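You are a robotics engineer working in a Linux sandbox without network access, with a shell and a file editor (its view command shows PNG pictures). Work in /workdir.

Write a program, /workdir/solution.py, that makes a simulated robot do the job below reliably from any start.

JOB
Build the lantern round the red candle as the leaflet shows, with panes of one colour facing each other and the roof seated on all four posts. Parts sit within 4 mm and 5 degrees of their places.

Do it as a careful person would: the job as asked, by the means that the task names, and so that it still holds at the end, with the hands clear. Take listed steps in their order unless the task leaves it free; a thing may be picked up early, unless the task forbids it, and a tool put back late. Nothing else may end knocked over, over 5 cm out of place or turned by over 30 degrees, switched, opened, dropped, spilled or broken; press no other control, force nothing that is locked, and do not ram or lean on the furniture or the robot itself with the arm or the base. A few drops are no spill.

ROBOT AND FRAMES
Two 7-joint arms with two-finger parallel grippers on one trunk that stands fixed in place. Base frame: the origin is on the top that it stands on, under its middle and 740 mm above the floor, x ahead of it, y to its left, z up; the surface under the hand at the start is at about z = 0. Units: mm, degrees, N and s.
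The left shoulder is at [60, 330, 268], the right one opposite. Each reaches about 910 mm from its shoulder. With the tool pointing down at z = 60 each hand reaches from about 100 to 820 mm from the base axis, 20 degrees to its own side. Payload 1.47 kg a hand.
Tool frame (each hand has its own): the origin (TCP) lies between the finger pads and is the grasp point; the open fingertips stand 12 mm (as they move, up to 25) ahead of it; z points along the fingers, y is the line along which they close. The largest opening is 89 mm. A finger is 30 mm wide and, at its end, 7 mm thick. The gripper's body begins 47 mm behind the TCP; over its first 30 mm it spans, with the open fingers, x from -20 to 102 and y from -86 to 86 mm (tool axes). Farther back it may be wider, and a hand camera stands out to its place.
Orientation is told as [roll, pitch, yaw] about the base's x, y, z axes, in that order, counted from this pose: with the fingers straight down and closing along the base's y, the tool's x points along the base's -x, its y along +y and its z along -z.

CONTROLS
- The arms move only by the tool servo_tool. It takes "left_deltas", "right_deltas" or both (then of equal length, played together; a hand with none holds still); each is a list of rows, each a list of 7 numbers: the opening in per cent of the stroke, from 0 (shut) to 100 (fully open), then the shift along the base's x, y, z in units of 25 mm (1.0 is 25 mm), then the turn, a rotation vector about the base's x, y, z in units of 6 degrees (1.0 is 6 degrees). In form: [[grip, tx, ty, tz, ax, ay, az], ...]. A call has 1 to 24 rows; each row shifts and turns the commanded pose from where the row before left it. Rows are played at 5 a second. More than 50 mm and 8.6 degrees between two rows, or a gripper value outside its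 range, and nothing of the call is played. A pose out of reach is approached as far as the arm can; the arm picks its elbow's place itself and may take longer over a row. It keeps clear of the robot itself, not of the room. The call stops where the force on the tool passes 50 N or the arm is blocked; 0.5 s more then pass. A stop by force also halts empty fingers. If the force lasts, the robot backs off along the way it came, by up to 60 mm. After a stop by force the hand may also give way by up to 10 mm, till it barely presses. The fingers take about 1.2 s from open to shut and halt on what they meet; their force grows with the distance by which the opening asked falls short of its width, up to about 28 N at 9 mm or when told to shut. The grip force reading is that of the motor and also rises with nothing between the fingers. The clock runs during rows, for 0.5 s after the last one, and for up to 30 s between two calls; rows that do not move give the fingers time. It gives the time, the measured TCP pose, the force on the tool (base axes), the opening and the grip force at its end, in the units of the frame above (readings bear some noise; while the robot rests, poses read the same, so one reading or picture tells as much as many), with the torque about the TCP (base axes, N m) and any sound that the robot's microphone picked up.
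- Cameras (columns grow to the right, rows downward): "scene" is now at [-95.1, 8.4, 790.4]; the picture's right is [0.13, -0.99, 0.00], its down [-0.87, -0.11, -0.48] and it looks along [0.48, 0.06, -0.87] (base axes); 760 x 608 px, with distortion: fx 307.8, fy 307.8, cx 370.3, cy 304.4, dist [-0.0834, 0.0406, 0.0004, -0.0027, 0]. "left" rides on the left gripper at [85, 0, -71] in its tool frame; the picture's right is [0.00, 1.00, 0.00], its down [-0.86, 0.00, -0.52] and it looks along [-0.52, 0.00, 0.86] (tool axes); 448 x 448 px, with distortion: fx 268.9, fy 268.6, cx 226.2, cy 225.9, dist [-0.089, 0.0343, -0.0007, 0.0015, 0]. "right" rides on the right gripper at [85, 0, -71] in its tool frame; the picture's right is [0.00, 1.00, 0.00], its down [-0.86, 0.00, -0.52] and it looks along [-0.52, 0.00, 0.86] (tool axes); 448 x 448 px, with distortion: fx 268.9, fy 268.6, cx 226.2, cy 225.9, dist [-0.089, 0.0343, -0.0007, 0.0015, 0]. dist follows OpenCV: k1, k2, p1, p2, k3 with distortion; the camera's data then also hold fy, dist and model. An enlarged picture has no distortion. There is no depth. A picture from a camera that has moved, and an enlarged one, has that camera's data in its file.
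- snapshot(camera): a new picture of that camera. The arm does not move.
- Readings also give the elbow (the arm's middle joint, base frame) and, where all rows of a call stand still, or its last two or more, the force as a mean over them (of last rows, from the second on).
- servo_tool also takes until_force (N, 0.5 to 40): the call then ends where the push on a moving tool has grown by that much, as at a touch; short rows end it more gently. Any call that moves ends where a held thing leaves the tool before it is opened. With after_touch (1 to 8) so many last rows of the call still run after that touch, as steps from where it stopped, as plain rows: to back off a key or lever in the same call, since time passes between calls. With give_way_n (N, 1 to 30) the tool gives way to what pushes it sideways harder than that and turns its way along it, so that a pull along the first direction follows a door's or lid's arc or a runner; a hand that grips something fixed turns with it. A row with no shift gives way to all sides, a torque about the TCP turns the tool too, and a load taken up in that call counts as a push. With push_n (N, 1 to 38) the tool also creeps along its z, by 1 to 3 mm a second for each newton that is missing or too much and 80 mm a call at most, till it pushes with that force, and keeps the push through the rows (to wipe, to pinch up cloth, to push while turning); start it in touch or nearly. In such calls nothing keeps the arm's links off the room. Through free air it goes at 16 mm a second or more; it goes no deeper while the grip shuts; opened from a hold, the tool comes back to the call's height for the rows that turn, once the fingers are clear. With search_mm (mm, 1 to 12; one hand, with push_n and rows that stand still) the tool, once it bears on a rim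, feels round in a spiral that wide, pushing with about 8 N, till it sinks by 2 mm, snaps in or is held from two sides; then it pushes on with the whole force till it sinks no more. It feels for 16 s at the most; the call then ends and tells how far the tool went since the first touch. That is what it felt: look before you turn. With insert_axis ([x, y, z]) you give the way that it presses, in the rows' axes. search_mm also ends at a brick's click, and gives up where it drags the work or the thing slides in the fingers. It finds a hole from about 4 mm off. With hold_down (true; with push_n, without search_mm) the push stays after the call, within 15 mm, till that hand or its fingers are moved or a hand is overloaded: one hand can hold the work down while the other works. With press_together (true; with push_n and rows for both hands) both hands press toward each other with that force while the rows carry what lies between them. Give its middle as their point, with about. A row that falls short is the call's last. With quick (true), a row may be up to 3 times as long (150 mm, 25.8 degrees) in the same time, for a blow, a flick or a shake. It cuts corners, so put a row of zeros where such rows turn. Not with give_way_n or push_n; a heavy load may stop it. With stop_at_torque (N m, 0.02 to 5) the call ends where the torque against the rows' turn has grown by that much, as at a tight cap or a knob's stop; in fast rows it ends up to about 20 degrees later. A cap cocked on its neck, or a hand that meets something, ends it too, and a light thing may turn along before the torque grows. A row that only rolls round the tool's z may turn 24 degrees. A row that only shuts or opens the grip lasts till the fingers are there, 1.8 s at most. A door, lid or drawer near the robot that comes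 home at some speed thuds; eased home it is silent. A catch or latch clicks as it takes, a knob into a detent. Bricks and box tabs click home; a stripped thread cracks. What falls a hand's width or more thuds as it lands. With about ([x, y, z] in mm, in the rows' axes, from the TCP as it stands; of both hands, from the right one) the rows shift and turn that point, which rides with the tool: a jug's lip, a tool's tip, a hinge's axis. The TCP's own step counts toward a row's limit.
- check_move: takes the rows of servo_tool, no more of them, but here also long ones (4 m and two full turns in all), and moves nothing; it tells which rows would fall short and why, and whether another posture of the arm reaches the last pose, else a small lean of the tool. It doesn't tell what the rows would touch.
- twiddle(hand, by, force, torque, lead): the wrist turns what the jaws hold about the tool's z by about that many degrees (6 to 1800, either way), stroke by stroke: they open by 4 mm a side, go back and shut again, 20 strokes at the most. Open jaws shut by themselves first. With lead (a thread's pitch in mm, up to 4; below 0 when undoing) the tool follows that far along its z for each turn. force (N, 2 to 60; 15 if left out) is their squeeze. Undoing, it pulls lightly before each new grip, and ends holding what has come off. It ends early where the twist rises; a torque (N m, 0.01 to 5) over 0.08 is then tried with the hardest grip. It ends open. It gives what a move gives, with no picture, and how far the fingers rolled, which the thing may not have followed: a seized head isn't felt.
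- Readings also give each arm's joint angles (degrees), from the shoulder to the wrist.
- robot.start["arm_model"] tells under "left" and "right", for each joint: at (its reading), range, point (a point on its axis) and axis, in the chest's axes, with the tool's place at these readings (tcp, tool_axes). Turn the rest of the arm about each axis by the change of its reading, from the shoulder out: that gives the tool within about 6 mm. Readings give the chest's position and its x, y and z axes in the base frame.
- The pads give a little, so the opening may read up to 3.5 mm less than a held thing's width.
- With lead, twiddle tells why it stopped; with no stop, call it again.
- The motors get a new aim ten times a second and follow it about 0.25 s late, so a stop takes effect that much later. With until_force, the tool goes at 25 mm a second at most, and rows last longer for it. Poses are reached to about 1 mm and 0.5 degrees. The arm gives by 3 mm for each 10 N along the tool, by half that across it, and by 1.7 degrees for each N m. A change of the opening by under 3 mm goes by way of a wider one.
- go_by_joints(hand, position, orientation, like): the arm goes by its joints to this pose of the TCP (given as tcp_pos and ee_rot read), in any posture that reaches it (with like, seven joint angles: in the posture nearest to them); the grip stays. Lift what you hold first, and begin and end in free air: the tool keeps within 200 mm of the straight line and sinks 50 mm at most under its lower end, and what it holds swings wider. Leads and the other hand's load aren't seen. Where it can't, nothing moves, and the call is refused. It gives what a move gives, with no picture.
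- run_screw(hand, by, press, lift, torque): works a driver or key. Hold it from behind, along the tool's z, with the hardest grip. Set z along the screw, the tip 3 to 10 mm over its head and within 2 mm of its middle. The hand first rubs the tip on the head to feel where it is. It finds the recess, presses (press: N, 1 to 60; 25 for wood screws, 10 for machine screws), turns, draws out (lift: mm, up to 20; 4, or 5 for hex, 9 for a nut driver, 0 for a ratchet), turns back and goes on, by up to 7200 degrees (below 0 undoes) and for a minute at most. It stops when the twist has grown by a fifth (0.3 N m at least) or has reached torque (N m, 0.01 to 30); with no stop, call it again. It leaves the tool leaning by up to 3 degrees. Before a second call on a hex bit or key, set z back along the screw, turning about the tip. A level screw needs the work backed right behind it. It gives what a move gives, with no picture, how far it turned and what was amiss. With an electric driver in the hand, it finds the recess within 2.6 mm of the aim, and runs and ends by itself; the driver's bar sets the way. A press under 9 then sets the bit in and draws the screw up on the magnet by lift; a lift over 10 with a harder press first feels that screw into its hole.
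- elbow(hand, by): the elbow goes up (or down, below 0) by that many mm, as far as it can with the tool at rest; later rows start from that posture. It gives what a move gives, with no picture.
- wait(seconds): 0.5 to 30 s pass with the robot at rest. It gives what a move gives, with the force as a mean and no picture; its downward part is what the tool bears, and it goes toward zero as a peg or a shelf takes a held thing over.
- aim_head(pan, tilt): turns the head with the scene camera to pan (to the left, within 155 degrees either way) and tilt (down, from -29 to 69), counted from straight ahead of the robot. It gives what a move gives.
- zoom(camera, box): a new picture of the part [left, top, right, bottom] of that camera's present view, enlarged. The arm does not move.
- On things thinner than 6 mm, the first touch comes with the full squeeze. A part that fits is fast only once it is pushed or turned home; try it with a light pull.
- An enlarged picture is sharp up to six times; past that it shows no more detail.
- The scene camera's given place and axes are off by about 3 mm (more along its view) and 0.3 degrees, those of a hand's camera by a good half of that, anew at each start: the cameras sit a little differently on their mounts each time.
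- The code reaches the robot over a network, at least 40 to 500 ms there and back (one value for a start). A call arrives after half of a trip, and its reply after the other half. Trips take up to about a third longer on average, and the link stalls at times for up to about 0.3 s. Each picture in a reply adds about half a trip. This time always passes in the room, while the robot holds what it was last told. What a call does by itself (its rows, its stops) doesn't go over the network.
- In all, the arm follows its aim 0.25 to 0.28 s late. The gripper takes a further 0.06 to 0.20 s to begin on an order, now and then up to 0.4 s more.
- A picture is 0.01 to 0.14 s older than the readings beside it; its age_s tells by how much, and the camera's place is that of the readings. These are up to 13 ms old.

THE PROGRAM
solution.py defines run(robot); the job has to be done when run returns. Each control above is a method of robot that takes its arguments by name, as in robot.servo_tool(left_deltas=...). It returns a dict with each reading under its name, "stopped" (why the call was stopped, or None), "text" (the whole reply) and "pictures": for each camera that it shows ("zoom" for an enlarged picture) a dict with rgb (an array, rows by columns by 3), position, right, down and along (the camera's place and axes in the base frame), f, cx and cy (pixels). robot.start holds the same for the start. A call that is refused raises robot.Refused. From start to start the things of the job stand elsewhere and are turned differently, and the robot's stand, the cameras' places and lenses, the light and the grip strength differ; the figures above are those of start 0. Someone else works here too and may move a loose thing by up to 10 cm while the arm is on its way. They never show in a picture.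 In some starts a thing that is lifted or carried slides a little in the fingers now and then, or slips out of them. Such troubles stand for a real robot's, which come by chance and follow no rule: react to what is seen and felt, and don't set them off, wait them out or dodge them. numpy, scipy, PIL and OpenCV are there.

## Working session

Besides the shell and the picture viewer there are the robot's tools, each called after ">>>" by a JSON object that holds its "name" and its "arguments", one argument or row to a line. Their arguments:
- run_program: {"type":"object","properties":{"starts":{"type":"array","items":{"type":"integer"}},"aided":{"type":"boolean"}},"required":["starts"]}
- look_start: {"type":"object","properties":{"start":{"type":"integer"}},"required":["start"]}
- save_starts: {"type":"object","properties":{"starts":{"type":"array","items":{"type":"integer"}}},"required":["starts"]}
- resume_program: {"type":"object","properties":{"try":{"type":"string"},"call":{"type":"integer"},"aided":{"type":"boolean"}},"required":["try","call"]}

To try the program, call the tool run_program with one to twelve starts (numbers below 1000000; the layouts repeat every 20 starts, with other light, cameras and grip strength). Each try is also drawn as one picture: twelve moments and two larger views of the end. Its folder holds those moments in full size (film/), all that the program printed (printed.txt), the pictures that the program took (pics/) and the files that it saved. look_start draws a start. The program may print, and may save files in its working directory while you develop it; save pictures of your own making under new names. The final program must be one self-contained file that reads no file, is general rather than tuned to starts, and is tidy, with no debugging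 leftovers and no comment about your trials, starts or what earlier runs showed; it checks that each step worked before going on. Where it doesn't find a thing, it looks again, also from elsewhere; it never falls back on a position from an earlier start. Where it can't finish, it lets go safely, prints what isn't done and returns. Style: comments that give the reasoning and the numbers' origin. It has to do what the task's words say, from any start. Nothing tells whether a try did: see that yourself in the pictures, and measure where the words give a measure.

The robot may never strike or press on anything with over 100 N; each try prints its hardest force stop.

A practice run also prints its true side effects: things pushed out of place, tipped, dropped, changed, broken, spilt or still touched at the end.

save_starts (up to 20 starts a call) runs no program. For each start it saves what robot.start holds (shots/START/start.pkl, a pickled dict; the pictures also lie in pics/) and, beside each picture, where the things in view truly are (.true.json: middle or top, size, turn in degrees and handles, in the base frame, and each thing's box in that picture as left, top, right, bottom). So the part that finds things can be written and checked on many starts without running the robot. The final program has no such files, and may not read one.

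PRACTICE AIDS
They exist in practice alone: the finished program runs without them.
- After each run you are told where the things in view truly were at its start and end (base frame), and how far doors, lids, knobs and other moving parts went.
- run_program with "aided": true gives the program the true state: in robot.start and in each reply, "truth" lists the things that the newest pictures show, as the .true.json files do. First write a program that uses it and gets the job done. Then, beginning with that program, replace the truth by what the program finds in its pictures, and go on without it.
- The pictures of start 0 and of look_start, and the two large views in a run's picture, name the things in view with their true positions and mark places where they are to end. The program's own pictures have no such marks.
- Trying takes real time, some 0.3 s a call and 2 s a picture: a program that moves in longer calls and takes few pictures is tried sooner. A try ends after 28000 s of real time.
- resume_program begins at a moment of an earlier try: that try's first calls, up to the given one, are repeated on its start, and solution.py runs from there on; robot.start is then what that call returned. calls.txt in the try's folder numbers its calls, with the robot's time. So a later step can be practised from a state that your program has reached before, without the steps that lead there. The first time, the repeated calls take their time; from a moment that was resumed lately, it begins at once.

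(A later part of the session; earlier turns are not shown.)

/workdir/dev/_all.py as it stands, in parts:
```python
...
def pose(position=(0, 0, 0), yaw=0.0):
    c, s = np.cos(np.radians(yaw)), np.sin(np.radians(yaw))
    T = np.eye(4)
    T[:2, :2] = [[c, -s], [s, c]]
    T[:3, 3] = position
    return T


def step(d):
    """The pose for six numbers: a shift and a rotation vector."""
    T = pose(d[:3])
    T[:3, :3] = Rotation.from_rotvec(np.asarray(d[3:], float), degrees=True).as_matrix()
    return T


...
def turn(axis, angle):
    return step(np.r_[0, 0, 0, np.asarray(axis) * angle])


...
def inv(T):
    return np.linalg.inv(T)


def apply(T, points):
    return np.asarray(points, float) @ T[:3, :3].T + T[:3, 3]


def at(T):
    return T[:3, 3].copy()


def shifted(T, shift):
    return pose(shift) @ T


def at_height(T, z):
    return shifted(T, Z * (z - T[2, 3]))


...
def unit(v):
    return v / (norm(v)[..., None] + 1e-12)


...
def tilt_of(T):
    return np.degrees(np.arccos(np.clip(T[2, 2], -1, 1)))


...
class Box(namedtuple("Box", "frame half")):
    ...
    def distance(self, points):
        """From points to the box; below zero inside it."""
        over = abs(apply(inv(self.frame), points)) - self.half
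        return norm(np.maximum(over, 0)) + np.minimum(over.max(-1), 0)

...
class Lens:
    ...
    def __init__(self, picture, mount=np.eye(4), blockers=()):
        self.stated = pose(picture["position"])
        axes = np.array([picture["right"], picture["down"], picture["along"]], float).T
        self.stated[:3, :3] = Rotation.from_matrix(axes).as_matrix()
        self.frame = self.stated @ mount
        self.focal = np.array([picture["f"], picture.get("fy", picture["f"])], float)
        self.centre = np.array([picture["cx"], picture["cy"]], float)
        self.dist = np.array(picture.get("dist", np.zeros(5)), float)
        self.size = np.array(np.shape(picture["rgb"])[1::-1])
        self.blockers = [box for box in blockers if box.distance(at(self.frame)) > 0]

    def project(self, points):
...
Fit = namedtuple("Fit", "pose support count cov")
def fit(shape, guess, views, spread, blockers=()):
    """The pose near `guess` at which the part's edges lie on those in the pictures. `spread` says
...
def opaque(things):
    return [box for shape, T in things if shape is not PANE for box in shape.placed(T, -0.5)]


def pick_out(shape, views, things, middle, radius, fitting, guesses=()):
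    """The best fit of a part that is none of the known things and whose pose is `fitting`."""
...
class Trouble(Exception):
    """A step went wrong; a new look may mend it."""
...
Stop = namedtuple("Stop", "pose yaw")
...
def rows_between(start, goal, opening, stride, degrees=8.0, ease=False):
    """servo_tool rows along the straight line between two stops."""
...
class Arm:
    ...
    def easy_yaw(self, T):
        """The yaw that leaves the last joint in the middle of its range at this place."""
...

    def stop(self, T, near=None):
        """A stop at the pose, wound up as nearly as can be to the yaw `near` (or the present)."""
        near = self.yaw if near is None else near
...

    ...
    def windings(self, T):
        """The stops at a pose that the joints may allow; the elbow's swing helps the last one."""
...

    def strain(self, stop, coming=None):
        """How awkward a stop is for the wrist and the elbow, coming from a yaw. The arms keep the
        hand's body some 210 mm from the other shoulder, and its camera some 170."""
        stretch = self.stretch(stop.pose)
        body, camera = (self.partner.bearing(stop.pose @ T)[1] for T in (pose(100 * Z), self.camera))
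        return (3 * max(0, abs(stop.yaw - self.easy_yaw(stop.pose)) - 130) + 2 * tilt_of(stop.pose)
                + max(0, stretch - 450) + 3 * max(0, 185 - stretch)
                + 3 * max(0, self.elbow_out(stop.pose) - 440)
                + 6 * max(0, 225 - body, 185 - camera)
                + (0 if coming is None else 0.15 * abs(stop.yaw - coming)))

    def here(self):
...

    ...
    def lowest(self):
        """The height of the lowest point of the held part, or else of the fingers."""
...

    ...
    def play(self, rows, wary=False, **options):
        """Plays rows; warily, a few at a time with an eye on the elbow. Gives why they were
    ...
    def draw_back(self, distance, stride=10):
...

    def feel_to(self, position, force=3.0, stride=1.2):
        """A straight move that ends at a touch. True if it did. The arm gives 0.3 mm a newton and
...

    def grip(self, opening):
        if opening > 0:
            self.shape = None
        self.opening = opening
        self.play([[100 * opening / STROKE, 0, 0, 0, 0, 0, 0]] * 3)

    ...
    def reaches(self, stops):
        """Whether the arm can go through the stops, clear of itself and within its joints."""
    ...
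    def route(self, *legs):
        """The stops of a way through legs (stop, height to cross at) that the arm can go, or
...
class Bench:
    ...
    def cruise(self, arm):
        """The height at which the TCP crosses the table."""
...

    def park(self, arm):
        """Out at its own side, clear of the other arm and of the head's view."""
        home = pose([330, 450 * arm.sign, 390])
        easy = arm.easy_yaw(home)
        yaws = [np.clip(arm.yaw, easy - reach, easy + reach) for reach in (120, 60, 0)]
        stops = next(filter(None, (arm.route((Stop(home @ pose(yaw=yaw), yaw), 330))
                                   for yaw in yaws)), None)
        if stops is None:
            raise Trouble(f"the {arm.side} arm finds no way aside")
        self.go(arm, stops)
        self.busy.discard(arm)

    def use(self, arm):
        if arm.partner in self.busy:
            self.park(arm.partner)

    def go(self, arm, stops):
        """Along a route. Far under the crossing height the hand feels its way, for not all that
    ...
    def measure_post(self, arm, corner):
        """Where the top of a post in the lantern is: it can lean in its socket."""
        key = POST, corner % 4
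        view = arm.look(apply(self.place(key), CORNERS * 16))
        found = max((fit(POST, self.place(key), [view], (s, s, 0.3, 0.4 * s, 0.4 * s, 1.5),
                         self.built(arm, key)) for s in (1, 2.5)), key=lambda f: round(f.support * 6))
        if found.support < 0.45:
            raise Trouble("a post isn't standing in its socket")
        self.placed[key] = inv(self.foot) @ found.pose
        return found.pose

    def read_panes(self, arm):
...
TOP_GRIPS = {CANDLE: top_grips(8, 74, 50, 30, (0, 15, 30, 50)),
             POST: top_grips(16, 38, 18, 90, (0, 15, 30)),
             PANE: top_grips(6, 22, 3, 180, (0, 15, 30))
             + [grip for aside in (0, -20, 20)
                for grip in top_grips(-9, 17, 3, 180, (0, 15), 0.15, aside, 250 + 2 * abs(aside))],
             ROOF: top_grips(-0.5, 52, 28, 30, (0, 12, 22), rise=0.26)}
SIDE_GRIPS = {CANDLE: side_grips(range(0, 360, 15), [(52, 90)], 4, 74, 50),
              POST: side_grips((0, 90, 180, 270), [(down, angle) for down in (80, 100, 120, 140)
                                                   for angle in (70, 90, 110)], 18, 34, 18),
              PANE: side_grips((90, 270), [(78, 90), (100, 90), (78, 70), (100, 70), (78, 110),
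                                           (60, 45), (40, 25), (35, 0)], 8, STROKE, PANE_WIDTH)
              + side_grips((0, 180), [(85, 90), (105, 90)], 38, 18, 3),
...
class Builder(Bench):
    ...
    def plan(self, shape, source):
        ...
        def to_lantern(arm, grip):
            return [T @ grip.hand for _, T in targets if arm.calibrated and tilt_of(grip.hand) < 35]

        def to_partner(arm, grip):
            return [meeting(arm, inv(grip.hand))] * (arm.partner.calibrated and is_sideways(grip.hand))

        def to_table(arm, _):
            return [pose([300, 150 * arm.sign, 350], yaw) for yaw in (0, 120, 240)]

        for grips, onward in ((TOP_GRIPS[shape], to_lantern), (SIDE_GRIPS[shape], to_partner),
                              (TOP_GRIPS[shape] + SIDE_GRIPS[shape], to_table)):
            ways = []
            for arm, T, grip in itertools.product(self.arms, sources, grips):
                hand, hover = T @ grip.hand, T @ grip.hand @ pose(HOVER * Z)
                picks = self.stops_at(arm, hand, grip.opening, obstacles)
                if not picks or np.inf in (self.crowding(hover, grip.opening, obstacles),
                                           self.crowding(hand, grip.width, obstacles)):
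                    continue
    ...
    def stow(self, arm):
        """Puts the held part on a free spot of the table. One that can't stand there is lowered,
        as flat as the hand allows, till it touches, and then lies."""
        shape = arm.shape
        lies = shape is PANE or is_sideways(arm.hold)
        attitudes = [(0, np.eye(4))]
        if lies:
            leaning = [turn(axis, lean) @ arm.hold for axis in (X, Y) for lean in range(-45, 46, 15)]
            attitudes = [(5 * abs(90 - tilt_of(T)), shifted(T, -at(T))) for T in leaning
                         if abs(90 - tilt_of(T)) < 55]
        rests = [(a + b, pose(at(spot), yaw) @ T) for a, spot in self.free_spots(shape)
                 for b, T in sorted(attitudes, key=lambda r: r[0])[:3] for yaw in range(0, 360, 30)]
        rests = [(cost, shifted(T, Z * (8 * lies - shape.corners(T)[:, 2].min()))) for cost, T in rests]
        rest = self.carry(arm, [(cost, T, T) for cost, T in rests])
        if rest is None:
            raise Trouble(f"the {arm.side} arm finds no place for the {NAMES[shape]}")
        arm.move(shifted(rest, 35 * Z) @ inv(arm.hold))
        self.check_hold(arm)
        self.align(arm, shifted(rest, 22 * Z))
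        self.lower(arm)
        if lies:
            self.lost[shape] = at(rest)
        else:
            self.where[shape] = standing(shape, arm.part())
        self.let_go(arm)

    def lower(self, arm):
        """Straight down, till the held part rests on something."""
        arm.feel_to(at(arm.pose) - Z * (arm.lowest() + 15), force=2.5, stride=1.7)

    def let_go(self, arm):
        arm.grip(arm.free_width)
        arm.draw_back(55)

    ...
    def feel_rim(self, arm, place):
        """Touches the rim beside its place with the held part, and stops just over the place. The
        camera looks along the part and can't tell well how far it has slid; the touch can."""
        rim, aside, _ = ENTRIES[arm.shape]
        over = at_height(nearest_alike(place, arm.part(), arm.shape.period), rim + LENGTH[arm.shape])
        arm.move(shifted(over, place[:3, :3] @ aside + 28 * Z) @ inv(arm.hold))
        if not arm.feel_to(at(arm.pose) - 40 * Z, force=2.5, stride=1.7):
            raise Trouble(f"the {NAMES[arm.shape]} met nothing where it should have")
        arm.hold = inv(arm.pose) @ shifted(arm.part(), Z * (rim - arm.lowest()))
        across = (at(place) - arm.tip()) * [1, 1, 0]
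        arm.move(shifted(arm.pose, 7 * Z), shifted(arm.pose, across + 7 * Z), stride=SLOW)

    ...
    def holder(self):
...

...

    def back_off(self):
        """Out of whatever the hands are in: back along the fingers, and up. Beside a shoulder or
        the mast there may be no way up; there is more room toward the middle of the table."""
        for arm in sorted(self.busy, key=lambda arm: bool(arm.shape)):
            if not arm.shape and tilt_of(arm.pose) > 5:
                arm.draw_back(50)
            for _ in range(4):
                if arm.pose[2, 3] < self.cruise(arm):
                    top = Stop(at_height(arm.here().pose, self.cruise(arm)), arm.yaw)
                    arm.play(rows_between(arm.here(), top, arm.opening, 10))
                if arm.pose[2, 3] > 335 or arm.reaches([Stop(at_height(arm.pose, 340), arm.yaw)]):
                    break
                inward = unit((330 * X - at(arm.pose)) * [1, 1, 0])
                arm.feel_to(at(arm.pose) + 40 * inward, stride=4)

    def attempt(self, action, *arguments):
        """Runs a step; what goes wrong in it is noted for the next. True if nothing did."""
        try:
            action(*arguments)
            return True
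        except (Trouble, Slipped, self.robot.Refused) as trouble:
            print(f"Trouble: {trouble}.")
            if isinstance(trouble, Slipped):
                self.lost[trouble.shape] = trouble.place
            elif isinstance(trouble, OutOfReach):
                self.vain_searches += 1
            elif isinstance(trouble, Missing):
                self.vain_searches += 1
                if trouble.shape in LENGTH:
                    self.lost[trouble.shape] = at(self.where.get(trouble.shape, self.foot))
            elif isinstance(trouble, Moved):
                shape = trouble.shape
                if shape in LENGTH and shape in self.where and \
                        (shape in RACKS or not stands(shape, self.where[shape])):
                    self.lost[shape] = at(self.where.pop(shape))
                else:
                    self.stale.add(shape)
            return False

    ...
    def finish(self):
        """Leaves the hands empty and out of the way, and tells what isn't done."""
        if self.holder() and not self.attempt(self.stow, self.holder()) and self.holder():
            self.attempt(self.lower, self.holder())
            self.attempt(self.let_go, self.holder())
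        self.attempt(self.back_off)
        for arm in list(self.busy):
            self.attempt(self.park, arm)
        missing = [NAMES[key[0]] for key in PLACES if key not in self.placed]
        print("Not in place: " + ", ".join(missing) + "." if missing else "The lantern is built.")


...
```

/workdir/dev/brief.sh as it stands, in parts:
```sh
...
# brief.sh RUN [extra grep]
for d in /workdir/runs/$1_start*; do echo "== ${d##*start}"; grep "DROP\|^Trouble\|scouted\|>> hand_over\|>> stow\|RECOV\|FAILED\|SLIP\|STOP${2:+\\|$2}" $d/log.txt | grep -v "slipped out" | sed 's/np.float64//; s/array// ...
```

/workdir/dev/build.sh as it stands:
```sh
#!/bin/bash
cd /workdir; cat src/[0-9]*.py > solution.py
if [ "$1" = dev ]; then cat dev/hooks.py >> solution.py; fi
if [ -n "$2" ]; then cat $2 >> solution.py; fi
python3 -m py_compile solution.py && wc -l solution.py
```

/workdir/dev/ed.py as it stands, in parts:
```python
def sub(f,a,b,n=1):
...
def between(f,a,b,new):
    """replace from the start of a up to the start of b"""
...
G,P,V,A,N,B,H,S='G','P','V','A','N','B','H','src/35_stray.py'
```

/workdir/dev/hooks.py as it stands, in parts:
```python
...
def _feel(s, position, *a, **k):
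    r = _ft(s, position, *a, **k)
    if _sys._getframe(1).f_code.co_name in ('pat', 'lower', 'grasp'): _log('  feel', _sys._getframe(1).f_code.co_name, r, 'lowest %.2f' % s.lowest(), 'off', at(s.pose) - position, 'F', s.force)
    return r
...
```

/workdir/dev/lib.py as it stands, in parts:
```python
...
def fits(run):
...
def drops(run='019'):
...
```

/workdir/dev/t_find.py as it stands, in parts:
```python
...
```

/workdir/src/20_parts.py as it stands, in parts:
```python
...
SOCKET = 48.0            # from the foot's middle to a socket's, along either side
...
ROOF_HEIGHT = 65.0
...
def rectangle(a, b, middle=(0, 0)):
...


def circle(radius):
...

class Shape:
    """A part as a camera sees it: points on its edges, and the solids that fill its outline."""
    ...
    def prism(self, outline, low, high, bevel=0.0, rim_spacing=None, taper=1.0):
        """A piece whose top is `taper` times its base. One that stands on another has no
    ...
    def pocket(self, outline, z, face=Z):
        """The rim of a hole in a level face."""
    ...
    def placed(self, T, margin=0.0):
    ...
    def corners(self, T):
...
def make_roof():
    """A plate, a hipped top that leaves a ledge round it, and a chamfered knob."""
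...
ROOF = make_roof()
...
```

View /tmp/m.png

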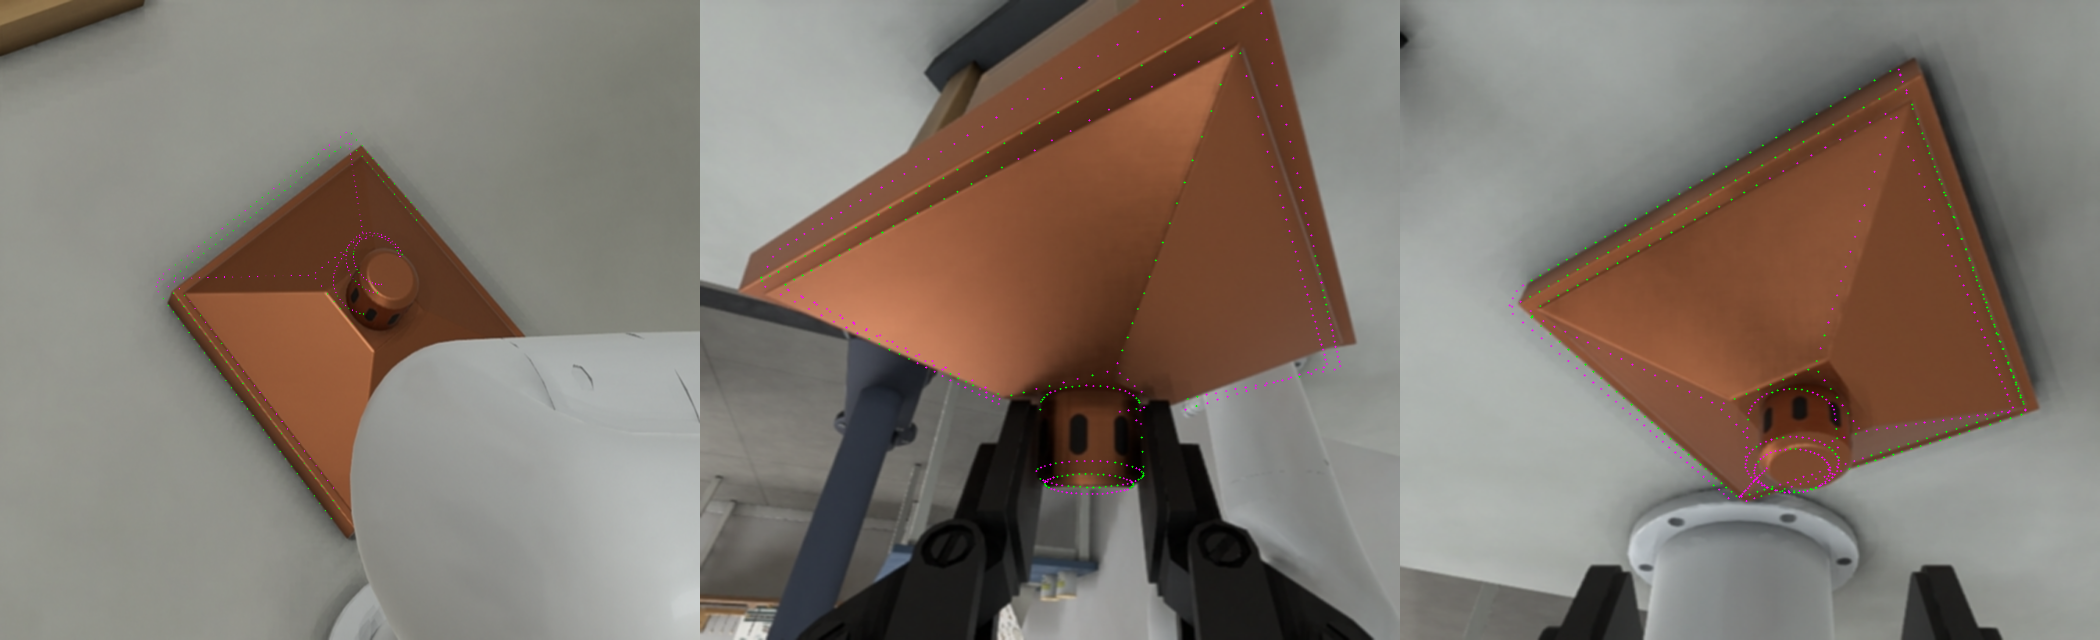

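```bash
cd /workdir; cat > /tmp/e3.py <<'E'
import sys; sys.path.insert(0,'/workdir/dev')
from ed import *
between(P,'def make_roof','def make_rack','''def make_roof():
    """A plate with sockets underneath, a hipped top that leaves a ledge, and a chamfered knob."""
    shape = Shape("copper", 4, period=90).prism(rectangle(66, 66), -ROOF_HEIGHT, -52)
    for middle in rectangle(SOCKET, SOCKET):
        shape.pocket(rectangle(10.5, 10.5, middle), -ROOF_HEIGHT, -Z)
    shape.prism(rectangle(62, 62), -52, -24, taper=17 / 62)
    return shape.prism(circle(14), -24, -2.6).pocket(circle(11.3), 0)


''')
between(B,'        best = Fit(part, 0.5, 0, None)','        arm.hold = inv(arm.pose) @ best.pose','''        best = Fit(part, 0.5, 0, None)     # the right pose gets 0.65 or more, most others under 0.5
        for angle in sorted(range(-24, 25, 4), key=abs):
            for along in (0, -4, 4):
                found = fit(shape, arm.pose @ step([along, 0, 0, 0, angle, 0]) @ arm.hold, views, spread)
                if found.support > best.support + 0.05:
                    best = found
            if best.support > 0.65:
                break
''')
E
python3 /tmp/e3.py; cd dev; python3 t_find.py roof 2>&1 | cut -c1-170; cat > /tmp/r6.py <<'E'
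import sys; sys.path.insert(0,'/workdir/dev')
from lib import *
for run,n in (('035_start41',495),('036_start55',494),('036_start58',483),('035_start40',531)):
    f=[f for f in fits(run) if f['name']=='roof' and f['n']==n][0]; V=f['views']()
    cam=pose([-85,0,71]); cam[:3,:3]=Rotation.from_matrix(np.array([[0,1,0],[.86,0,.52],[.52,0,-.86]]).T).as_matrix()
    hand=V[0].stated@inv(cam); hold=inv(hand)@f['guess']
    print(run,n,[(a,[(round(r.support,2),r.count) for r in [fit(ROOF,hand@step([al,0,0,0,a,0])@hold,V,f['spread']) for al in (0,-4,4)]]) for a in ((0,4,8,12,16) if n==495 else (0,))])
E
python3 /tmp/r6.py | sed 's/np.float64//g; s/np.int64//g'
```

```text
0 roof 20.5s ([178.0, -214.0, 33.0], 0) | fit 0.81 n1973 tilt 0 err 1.4 | fit 0.81 n1973 tilt 0 err 1.4 
3 roof 13.0s ([296.0, 50.0, 63.0], 32) | fit 0.73 n2175 tilt 32 err 0.9 | fit 0.73 n2175 tilt 32 err 0.9 
5 roof 11.7s ([226.0, -92.0, 44.0], 11) | fit 0.77 n2155 tilt 11 err 1.2 | fit 0.77 n2155 tilt 11 err 1.2 
6 roof 13.4s ([217.0, -219.0, 33.0], 0) | fit 0.80 n2237 tilt 0 err 1.6 | fit 0.81 n2237 tilt 0 err 1.6 
8 roof 12.8s ([172.0, -179.0, 33.0], 0) | fit 0.79 n2237 tilt 0 err 1.4 | fit 0.79 n2237 tilt 0 err 1.4 
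9 roof 14.3s ([181.0, -191.0, 33.0], 0) | fit 0.80 n1982 tilt 0 err 2.2 | fit 0.80 n1982 tilt 0 err 2.2 
10 roof 13.1s ([301.0, -142.0, 33.0], 0) | fit 0.81 n2093 tilt 0 err 0.9 | fit 0.81 n2093 tilt 0 err 0.9 
11 roof 12.3s ([215.0, -158.0, 33.0], 0) | fit 0.79 n2237 tilt 0 err 1.3 | fit 0.79 n2237 tilt 0 err 1.3 
12 roof 9.6s ([223.0, -147.0, 33.0], 0) | fit 0.84 n2128 tilt 0 err 1.1 | fit 0.84 n2128 tilt 0 err 1.1 
035_start41 495 [(0, [((0.33), 411), ((0.37), 403), ((0.39), 412)]), (4, [((0.46), 396), ((0.4), 381), ((0.35), 400)]), (8, [((0.46), 409), ((0.41), 387), ((0.46), 415)]), (12, [((0.45), 409), ((0.45), 406), ((0.6), 448)]), (16, [((0.59), 452), ((0.44), 407), ((0.6), 450)])]
036_start55 494 [(0, [((0.63), 434), ((0.79), 430), ((0.45), 403)])]
036_start58 483 [(0, [((0.79), 405), ((0.79), 406), ((0.79), 405)])]
035_start40 531 [(0, [((0.72), 407), ((0.71), 407), ((0.72), 407)])]
```

```bash
cd /workdir; cat > /tmp/r7.py <<'E'
import sys; sys.path.insert(0,'/workdir/dev')
from lib import *
for d in drops():
    if d['name']!='roof': continue
    v=d['views'](); bl=opaque(d['things'])
    f=pick_out(ROOF,v,d['things'],d['near'],220,lambda T:True)
    g=fit(ROOF,f.pose@pose(-117*Z)@turn(X,180),v,(2,)*6,bl)
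    print(d['start'],'%.2f flipped %.2f lowest %.0f'%(f.support,g.support,ROOF.corners(g.pose)[:,2].min()))
E
python3 /tmp/r7.py
```

```text
0 0.81 flipped 0.61 lowest -49
3 0.73 flipped 0.62 lowest -14
5 0.77 flipped 0.63 lowest -39
6 0.80 flipped 0.59 lowest -49
8 0.79 flipped 0.57 lowest -49
9 0.80 flipped 0.61 lowest -49
10 0.81 flipped 0.60 lowest -49
11 0.79 flipped 0.58 lowest -50
12 0.84 flipped 0.62 lowest -49
```

```bash
cd /workdir; cat > solution.py <<'E'
import numpy as np
def run(robot):
    s=robot.start
    for k in s:
        if k.endswith(('tcp_pos','ee_rot','elbow','angles')): print(k,s[k])
    for dz in (0,15,-15):
        out=[]
        for a in range(0,360,30):
            d=[np.cos(np.radians(a))*40/25,np.sin(np.radians(a))*40/25,dz/25]
            t=robot.check_move(right_deltas=[[80,*d,0,0,0]])['text']
            out.append('%d:%s'%(a,'ok' if 'fall short' not in t else ('arm' if 'other arm' in t else 'body')))
        print(dz,' '.join(out))
    for name,r in (('x+',[2.5,0,0]),('x-',[-2.5,0,0]),('y+',[0,2.5,0]),('y-',[0,-2.5,0])):
        t=robot.check_move(right_deltas=[[80,0,0,0,*r]])['text']; print(name,t[:90])
    try:
        r=robot.go_by_joints(hand='right',position=[250,0,330],orientation=[0,0,-150]); print(r['right_tcp_pos'],r['right_joint angles'],r['stopped'])
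    except robot.Refused as e: print('refused',e)
E
```

```text
(no output)
```

>>> {"name": "resume_program", "arguments": {
  "try": "036_start59",
  "call": 111
}}

```text
start 59: the program ran to its end; ended at 150 s after 41 calls; force stops 0; side effects: none; picture: runs/037_start59/film.png
truly, at the start (base frame, mm): lantern foot middle [224.0, 42.0, 12.0], turned 18.0 degrees; pillar candle middle [-65.0, 79.0, 40.0], turned 78.0 degrees; grooved post middle [197.0, 345.0, 83.0], turned 96.0 degrees; grooved post middle [203.0, 290.0, 83.0], turned -174.0 degrees; grooved post middle [208.0, 235.0, 83.0], turned 6.0 degrees; grooved post middle [214.0, 180.0, 83.0], turned -174.0 degrees; amber pane middle [251.0, -204.0, 68.0], turned 0.0 degrees; frosted pane middle [251.0, -248.0, 68.0], turned 0.0 degrees; amber pane middle [252.0, -336.0, 68.0], turned 0.0 degrees; frosted pane middle [251.0, -289.0, 68.0], turned 0.0 degrees; lantern roof middle [24.0, -168.0, 33.0], turned -141.0 degrees; leaflet middle [431.0, 22.0, 133.0], turned -89.0 degrees; wooden lid middle [438.0, 420.0, 79.0], turned -96.0 degrees; pane block middle [251.0, -269.0, 15.0], turned -90.0 degrees; candle middle [438.0, 420.0, 40.0], turned -96.0 degrees; post block middle [206.0, 263.0, 15.0], turned -84.0 degrees
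truly, at the end (base frame, mm): lantern foot middle [224.0, 42.0, 12.0], turned 18.0 degrees; pillar candle middle [-65.0, 79.0, 40.0], turned 78.0 degrees; grooved post middle [197.0, 345.0, 83.0], turned 96.0 degrees; grooved post middle [203.0, 290.0, 83.0], turned -174.0 degrees; grooved post middle [208.0, 235.0, 83.0], turned 6.0 degrees; grooved post middle [214.0, 180.0, 83.0], turned -174.0 degrees; amber pane middle [251.0, -204.0, 68.0], turned 0.0 degrees; frosted pane middle [251.0, -248.0, 68.0], turned 0.0 degrees; amber pane middle [252.0, -336.0, 68.0], turned 0.0 degrees; frosted pane middle [251.0, -289.0, 68.0], turned 0.0 degrees; lantern roof middle [24.0, -168.0, 33.0], turned -141.0 degrees; leaflet middle [431.0, 22.0, 133.0], turned -89.0 degrees; wooden lid middle [438.0, 420.0, 79.0], turned -96.0 degrees; wooden lid middle [463.0, 515.0, 79.0], turned -82.0 degrees; candle middle [438.0, 420.0, 40.0], turned -96.0 degrees; candle middle [463.0, 515.0, 40.0], turned -82.0 degrees
left_tcp_pos [329.8, 453.4, 389.0]
left_ee_rot [0.0, 0.1, -155.5]
left_joint angles [-8.3, -34.4, -10.6, 120.6, -5.9, 93.2, 7.1]
left_elbow [-63.2, 319.5, 540.7]
right_tcp_pos [16.1, 66.6, 225.0]
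right_ee_rot [0.0, -13.9, -99.2]
right_joint angles [47.0, -3.4, 46.5, 118.3, 5.5, 77.7, 10.5]
right_elbow [44.3, -293.8, 564.0]
0 0:arm 30:arm 60:arm 90:arm 120:arm 150:arm 180:ok 210:ok 240:ok 270:body 300:ok 330:ok
15 0:arm 30:arm 60:arm 90:arm 120:arm 150:arm 180:ok 210:ok 240:ok 270:body 300:ok 330:ok
-15 0:arm 30:arm 60:arm 90:arm 120:arm 150:arm 180:ok 210:ok 240:ok 270:body 300:ok 330:ok
x+ every row is in reach
x- right hand would fall short: row 1 (row 1: the arm would meet the other arm; short by 1.0 
y+ every row is in reach
y- every row is in reach
[250.2, -0.2, 330.5] [-46.4, 39.7, 127.6, 117.5, -30.6, 89.3, 59.0] None
```

```bash
cd /workdir; cat > /tmp/e4.py <<'E'
import sys; sys.path.insert(0,'/workdir/dev')
from ed import *
sub(V,'''        self.blockers = [box for box in blockers if box.distance(at(self.frame)) > 0]
''','''        # Boxes are ample; one that comes this close to the camera would hide far too much.
        self.blockers = [box for box in blockers if box.distance(at(self.frame)) > 35]
''')
sub(A,'''        hand's body some 210 mm from the other shoulder, and its camera some 170."""
        stretch = self.stretch(stop.pose)
''','''        hand's body some 210 mm from the other shoulder, and its camera some 170; between that
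        shoulder and the mast a hand can get caught."""
        stretch, (x, y, _) = self.stretch(stop.pose), at(stop.pose)
''')
sub(A,'''                + 6 * max(0, 225 - body, 185 - camera)
''','''                + 6 * max(0, 225 - body, 185 - camera, (60 - x) * (y * self.sign < 0))
''')
sub(A,'''    def grip(self, opening):
''','''    def touch_down(self, height):
        """Straight down, till the held part rests on something, as it should at that height. True
        if it does. A jerk of the arm can feign a touch, so an early one is felt for again."""
        for force in (2.5, 3.5, 5):
            touched = self.feel_to(at(self.pose) - Z * (self.lowest() - height + 13), force, 1.7)
            if not touched or self.lowest() < height + 7:
                break
        return touched

    def grip(self, opening):
''')
between(B,'    def lower(self, arm):','    def let_go','')
sub(B,'        self.lower(arm)\n','        arm.touch_down(0)\n')
sub(B,'self.attempt(self.lower, self.holder())','self.attempt(self.holder().touch_down, 0)')
sub(B,'        if not arm.feel_to(at(arm.pose) - 40 * Z, force=2.5, stride=1.7):\n','        if not arm.touch_down(rim):\n')
between(N,'    def park(self, arm):','    def use(self','''    def way_aside(self, arm):
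        """The stops out to its own side, clear of the other arm and of the head's view, or None."""
        home = pose([330, 450 * arm.sign, 390])
        easy = arm.easy_yaw(home)
        yaws = [np.clip(arm.yaw, easy - reach, easy + reach) for reach in (120, 60, 0)]
        return next(filter(None, (arm.route((Stop(home @ pose(yaw=yaw), yaw), 330))
                                  for yaw in yaws)), None)

    def park(self, arm):
        stops = self.way_aside(arm)
        if stops is None:
            raise Trouble(f"the {arm.side} arm finds no way aside")
        self.go(arm, stops)
        self.busy.discard(arm)

''')
between(B,'    def back_off(self):','    def attempt(self','''    def back_off(self):
        """Out of whatever the hands are in: back along the fingers, and up. Beside a shoulder or
        the mast there may be no way on; then the hand edges toward the open table as it can."""
        for arm in sorted(self.busy, key=lambda arm: bool(arm.shape)):
            if not arm.shape and tilt_of(arm.pose) > 5:
                with suppress(Trouble):
                    arm.draw_back(50)
            for _ in range(6):
                if arm.pose[2, 3] < self.cruise(arm):
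                    top = Stop(at_height(arm.here().pose, self.cruise(arm)), arm.yaw)
                    arm.play(rows_between(arm.here(), top, arm.opening, 10))
                if self.way_aside(arm):
                    break
                outward = 40 * unit(([330, 150 * arm.sign, 0] - at(arm.pose)) * [1, 1, 0])
                for angle in sorted(range(-100, 101, 25), key=abs):
                    goal = shifted(arm.pose, apply(pose(yaw=angle), outward))
                    if arm.reaches([Stop(goal, arm.yaw)]):
                        arm.feel_to(at(goal), stride=4)
                        break

''')
sub(N,'''        if found.support < 0.45:
            raise Trouble("a post isn't standing in its socket")
        self.placed[key] = inv(self.foot) @ found.pose
        return found.pose
''','''        if found.count > 20:
            if found.support < 0.45:
                raise Trouble("a post isn't standing in its socket")
            self.placed[key] = inv(self.foot) @ found.pose
        return self.foot @ self.placed[key]
''')
sub(N,'''        """Where the top of a post in the lantern is: it can lean in its socket."""''','''        """Where the top of a post in the lantern is, or was if it is hidden now: it can lean in
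        its socket."""''')
sub(B,'''        for grips, onward in ((TOP_GRIPS[shape], to_lantern), (SIDE_GRIPS[shape], to_partner),''','''        # What it will cost the other arm to put in a part that is handed to it.
        relay = {arm: min([1500] + [cost for grip in TOP_GRIPS[shape] if tilt_of(grip.hand) < 1
                                    for goal in to_lantern(arm.partner, grip) for cost in
                                    map(arm.partner.strain, arm.partner.windings(goal))])
                 for arm in self.arms}
        for grips, onward in ((TOP_GRIPS[shape], to_lantern), (SIDE_GRIPS[shape], to_partner),''')
sub(B,'''                cost = grip.cost + 25 * (arm not in self.busy) \\
''','''                cost = grip.cost + 25 * (arm not in self.busy) + relay[arm] * (onward is to_partner) \\
''')
sub(H,"in ('pat', 'lower', 'grasp')","in ('pat', 'touch_down', 'grasp', 'back_off')")
E
python3 /tmp/e4.py; cat > /tmp/r8.py <<'E'
import sys; sys.path.insert(0,'/workdir/dev')
from lib import *
for f in fits('036_start57'):
    if f['n'] in (828,834,835,847,848):
        V=f['views'](); r=fit(f['shape'],f['guess'],V,f['spread'],f['bl']); print(f['n'],f['name'],'%.2f'%r.support,r.count,at(r.pose), len(V[0].blockers))
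E
python3 /tmp/r8.py; dev/build.sh dev
```

```text
828 foot 0.87 212 [ 81.03 146.71   0.  ] 30
828 foot 0.87 212 [ 81.03 146.71   0.  ] 30
834 foot 0.88 216 [ 81.18 146.84   0.  ] 30
834 foot 0.88 216 [ 81.18 146.84   0.  ] 30
835 post 0.87 53 [145.1  171.45 158.02] 30
835 post 0.86 53 [145.39 171.32 158.02] 30
847 foot 0.90 218 [ 81.23 146.53   0.  ] 30
847 foot 0.90 219 [ 81.23 146.53   0.  ] 30
848 post 0.92 66 [144.97 171.17 158.02] 30
848 post 0.92 66 [144.98 171.16 158.  ] 30
2432 solution.py
```

```bash
cd /workdir; cat dev/mkres.py; python3 dev/mkres.py 036_start59 113 "" && cat /tmp/res.py | tail -12 | cut -c1-200
```

```text
# mkres.py RUN CALL [python for AFTER(b)] -> /tmp/res.py with the pickled state embedded
import sys,pickle,base64
S=pickle.load(open('/workdir/runs/%s/states.pkl'%sys.argv[1],'rb')); n=int(sys.argv[2])
print(sorted(S))
open('/tmp/res.py','w').write('\nimport base64\nSTATE=_pk.loads(base64.b64decode(%r))\ndef AFTER(b):\n    %s\n'%(base64.b64encode(pickle.dumps(S[n])),sys.argv[3] if len(sys.argv)>3 else 'pass')+open('/workdir/dev/res1.py').read())
[0, 81, 113, 143, 173, 203, 233, 263, 293, 323, 353, 383, 413, 443, 473, 503]

import base64
STATE=_pk.loads(base64.b64decode(b'gASV6AgAAAAAAAB9lCiMBXdoZXJllH2UKIwFU0hBUEWUjARmb290lIaUjBZudW1weS5fY29yZS5tdWx0aWFycmF5lIwMX3JlY29uc3RydWN0lJOUjAVudW1weZSMB25kYXJyYXmUk5RLAIWUQwFilIeUUpQoSwFLBEsEh
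def AFTER(b):
    

def _run0(robot):
    st = dict(robot.r.wait(seconds=0.5)); st['pictures'] = {s: robot.r.snapshot(camera=s)['pictures'][s] for s in ('left', 'right')}
    robot.start = st; _G['p'] = 2
    b = Builder(robot); _restore(b, STATE); b.scene(); AFTER(b)
    try: b.build()
    finally: b.finish()
```

```bash
cd /workdir; python3 dev/mkres.py 036_start59 113 "b.attempt(b.back_off)" >/dev/null && dev/build.sh dev /tmp/res.py
```

```text
2444 solution.py
```

>>> {"name": "resume_program", "arguments": {
  "try": "036_start59",
  "call": 111
}}

```text
start 59: the program ran to its end; ended at 988 s after 504 calls; force stops 0; side effects: none; picture: runs/038_start59/film.png
truly, at the start (base frame, mm): lantern foot middle [224.0, 42.0, 12.0], turned 18.0 degrees; pillar candle middle [-65.0, 79.0, 40.0], turned 78.0 degrees; grooved post middle [197.0, 345.0, 83.0], turned 96.0 degrees; grooved post middle [203.0, 290.0, 83.0], turned -174.0 degrees; grooved post middle [208.0, 235.0, 83.0], turned 6.0 degrees; grooved post middle [214.0, 180.0, 83.0], turned -174.0 degrees; amber pane middle [251.0, -204.0, 68.0], turned 0.0 degrees; frosted pane middle [251.0, -248.0, 68.0], turned 0.0 degrees; amber pane middle [252.0, -336.0, 68.0], turned 0.0 degrees; frosted pane middle [251.0, -289.0, 68.0], turned 0.0 degrees; lantern roof middle [24.0, -168.0, 33.0], turned -141.0 degrees; leaflet middle [431.0, 22.0, 133.0], turned -89.0 degrees; wooden lid middle [438.0, 420.0, 79.0], turned -96.0 degrees; pane block middle [251.0, -269.0, 15.0], turned -90.0 degrees; candle middle [438.0, 420.0, 40.0], turned -96.0 degrees; post block middle [206.0, 263.0, 15.0], turned -84.0 degrees
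truly, at the end (base frame, mm): lantern foot middle [224.0, 42.0, 12.0], turned 18.0 degrees; pillar candle middle [224.0, 42.0, 56.0], turned 156.0 degrees; grooved post middle [163.0, 73.0, 83.0], turned -72.0 degrees; grooved post middle [285.0, 11.0, 83.0], turned 108.0 degrees; grooved post middle [193.0, -19.0, 83.0], turned 18.0 degrees; grooved post middle [255.0, 103.0, 83.0], turned -162.0 degrees; amber pane middle [209.0, 87.0, 84.0], turned 18.0 degrees; frosted pane middle [179.0, 27.0, 84.0], turned 108.0 degrees; lantern roof middle [224.0, 43.0, 181.0], turned -162.0 degrees; wooden lid middle [438.0, 420.0, 79.0], turned -96.0 degrees; wooden lid middle [463.0, 515.0, 79.0], turned -82.0 degrees; candle middle [438.0, 420.0, 40.0], turned -96.0 degrees; candle middle [463.0, 515.0, 40.0], turned -82.0 degrees; pane block middle [251.0, -269.0, 15.0], turned -90.0 degrees; post block middle [206.0, 263.0, 15.0], turned -84.0 degrees
The lantern is built.
[501   988] END
```

```bash
cd /workdir; dev/build.sh dev
```

```text
2432 solution.py
```

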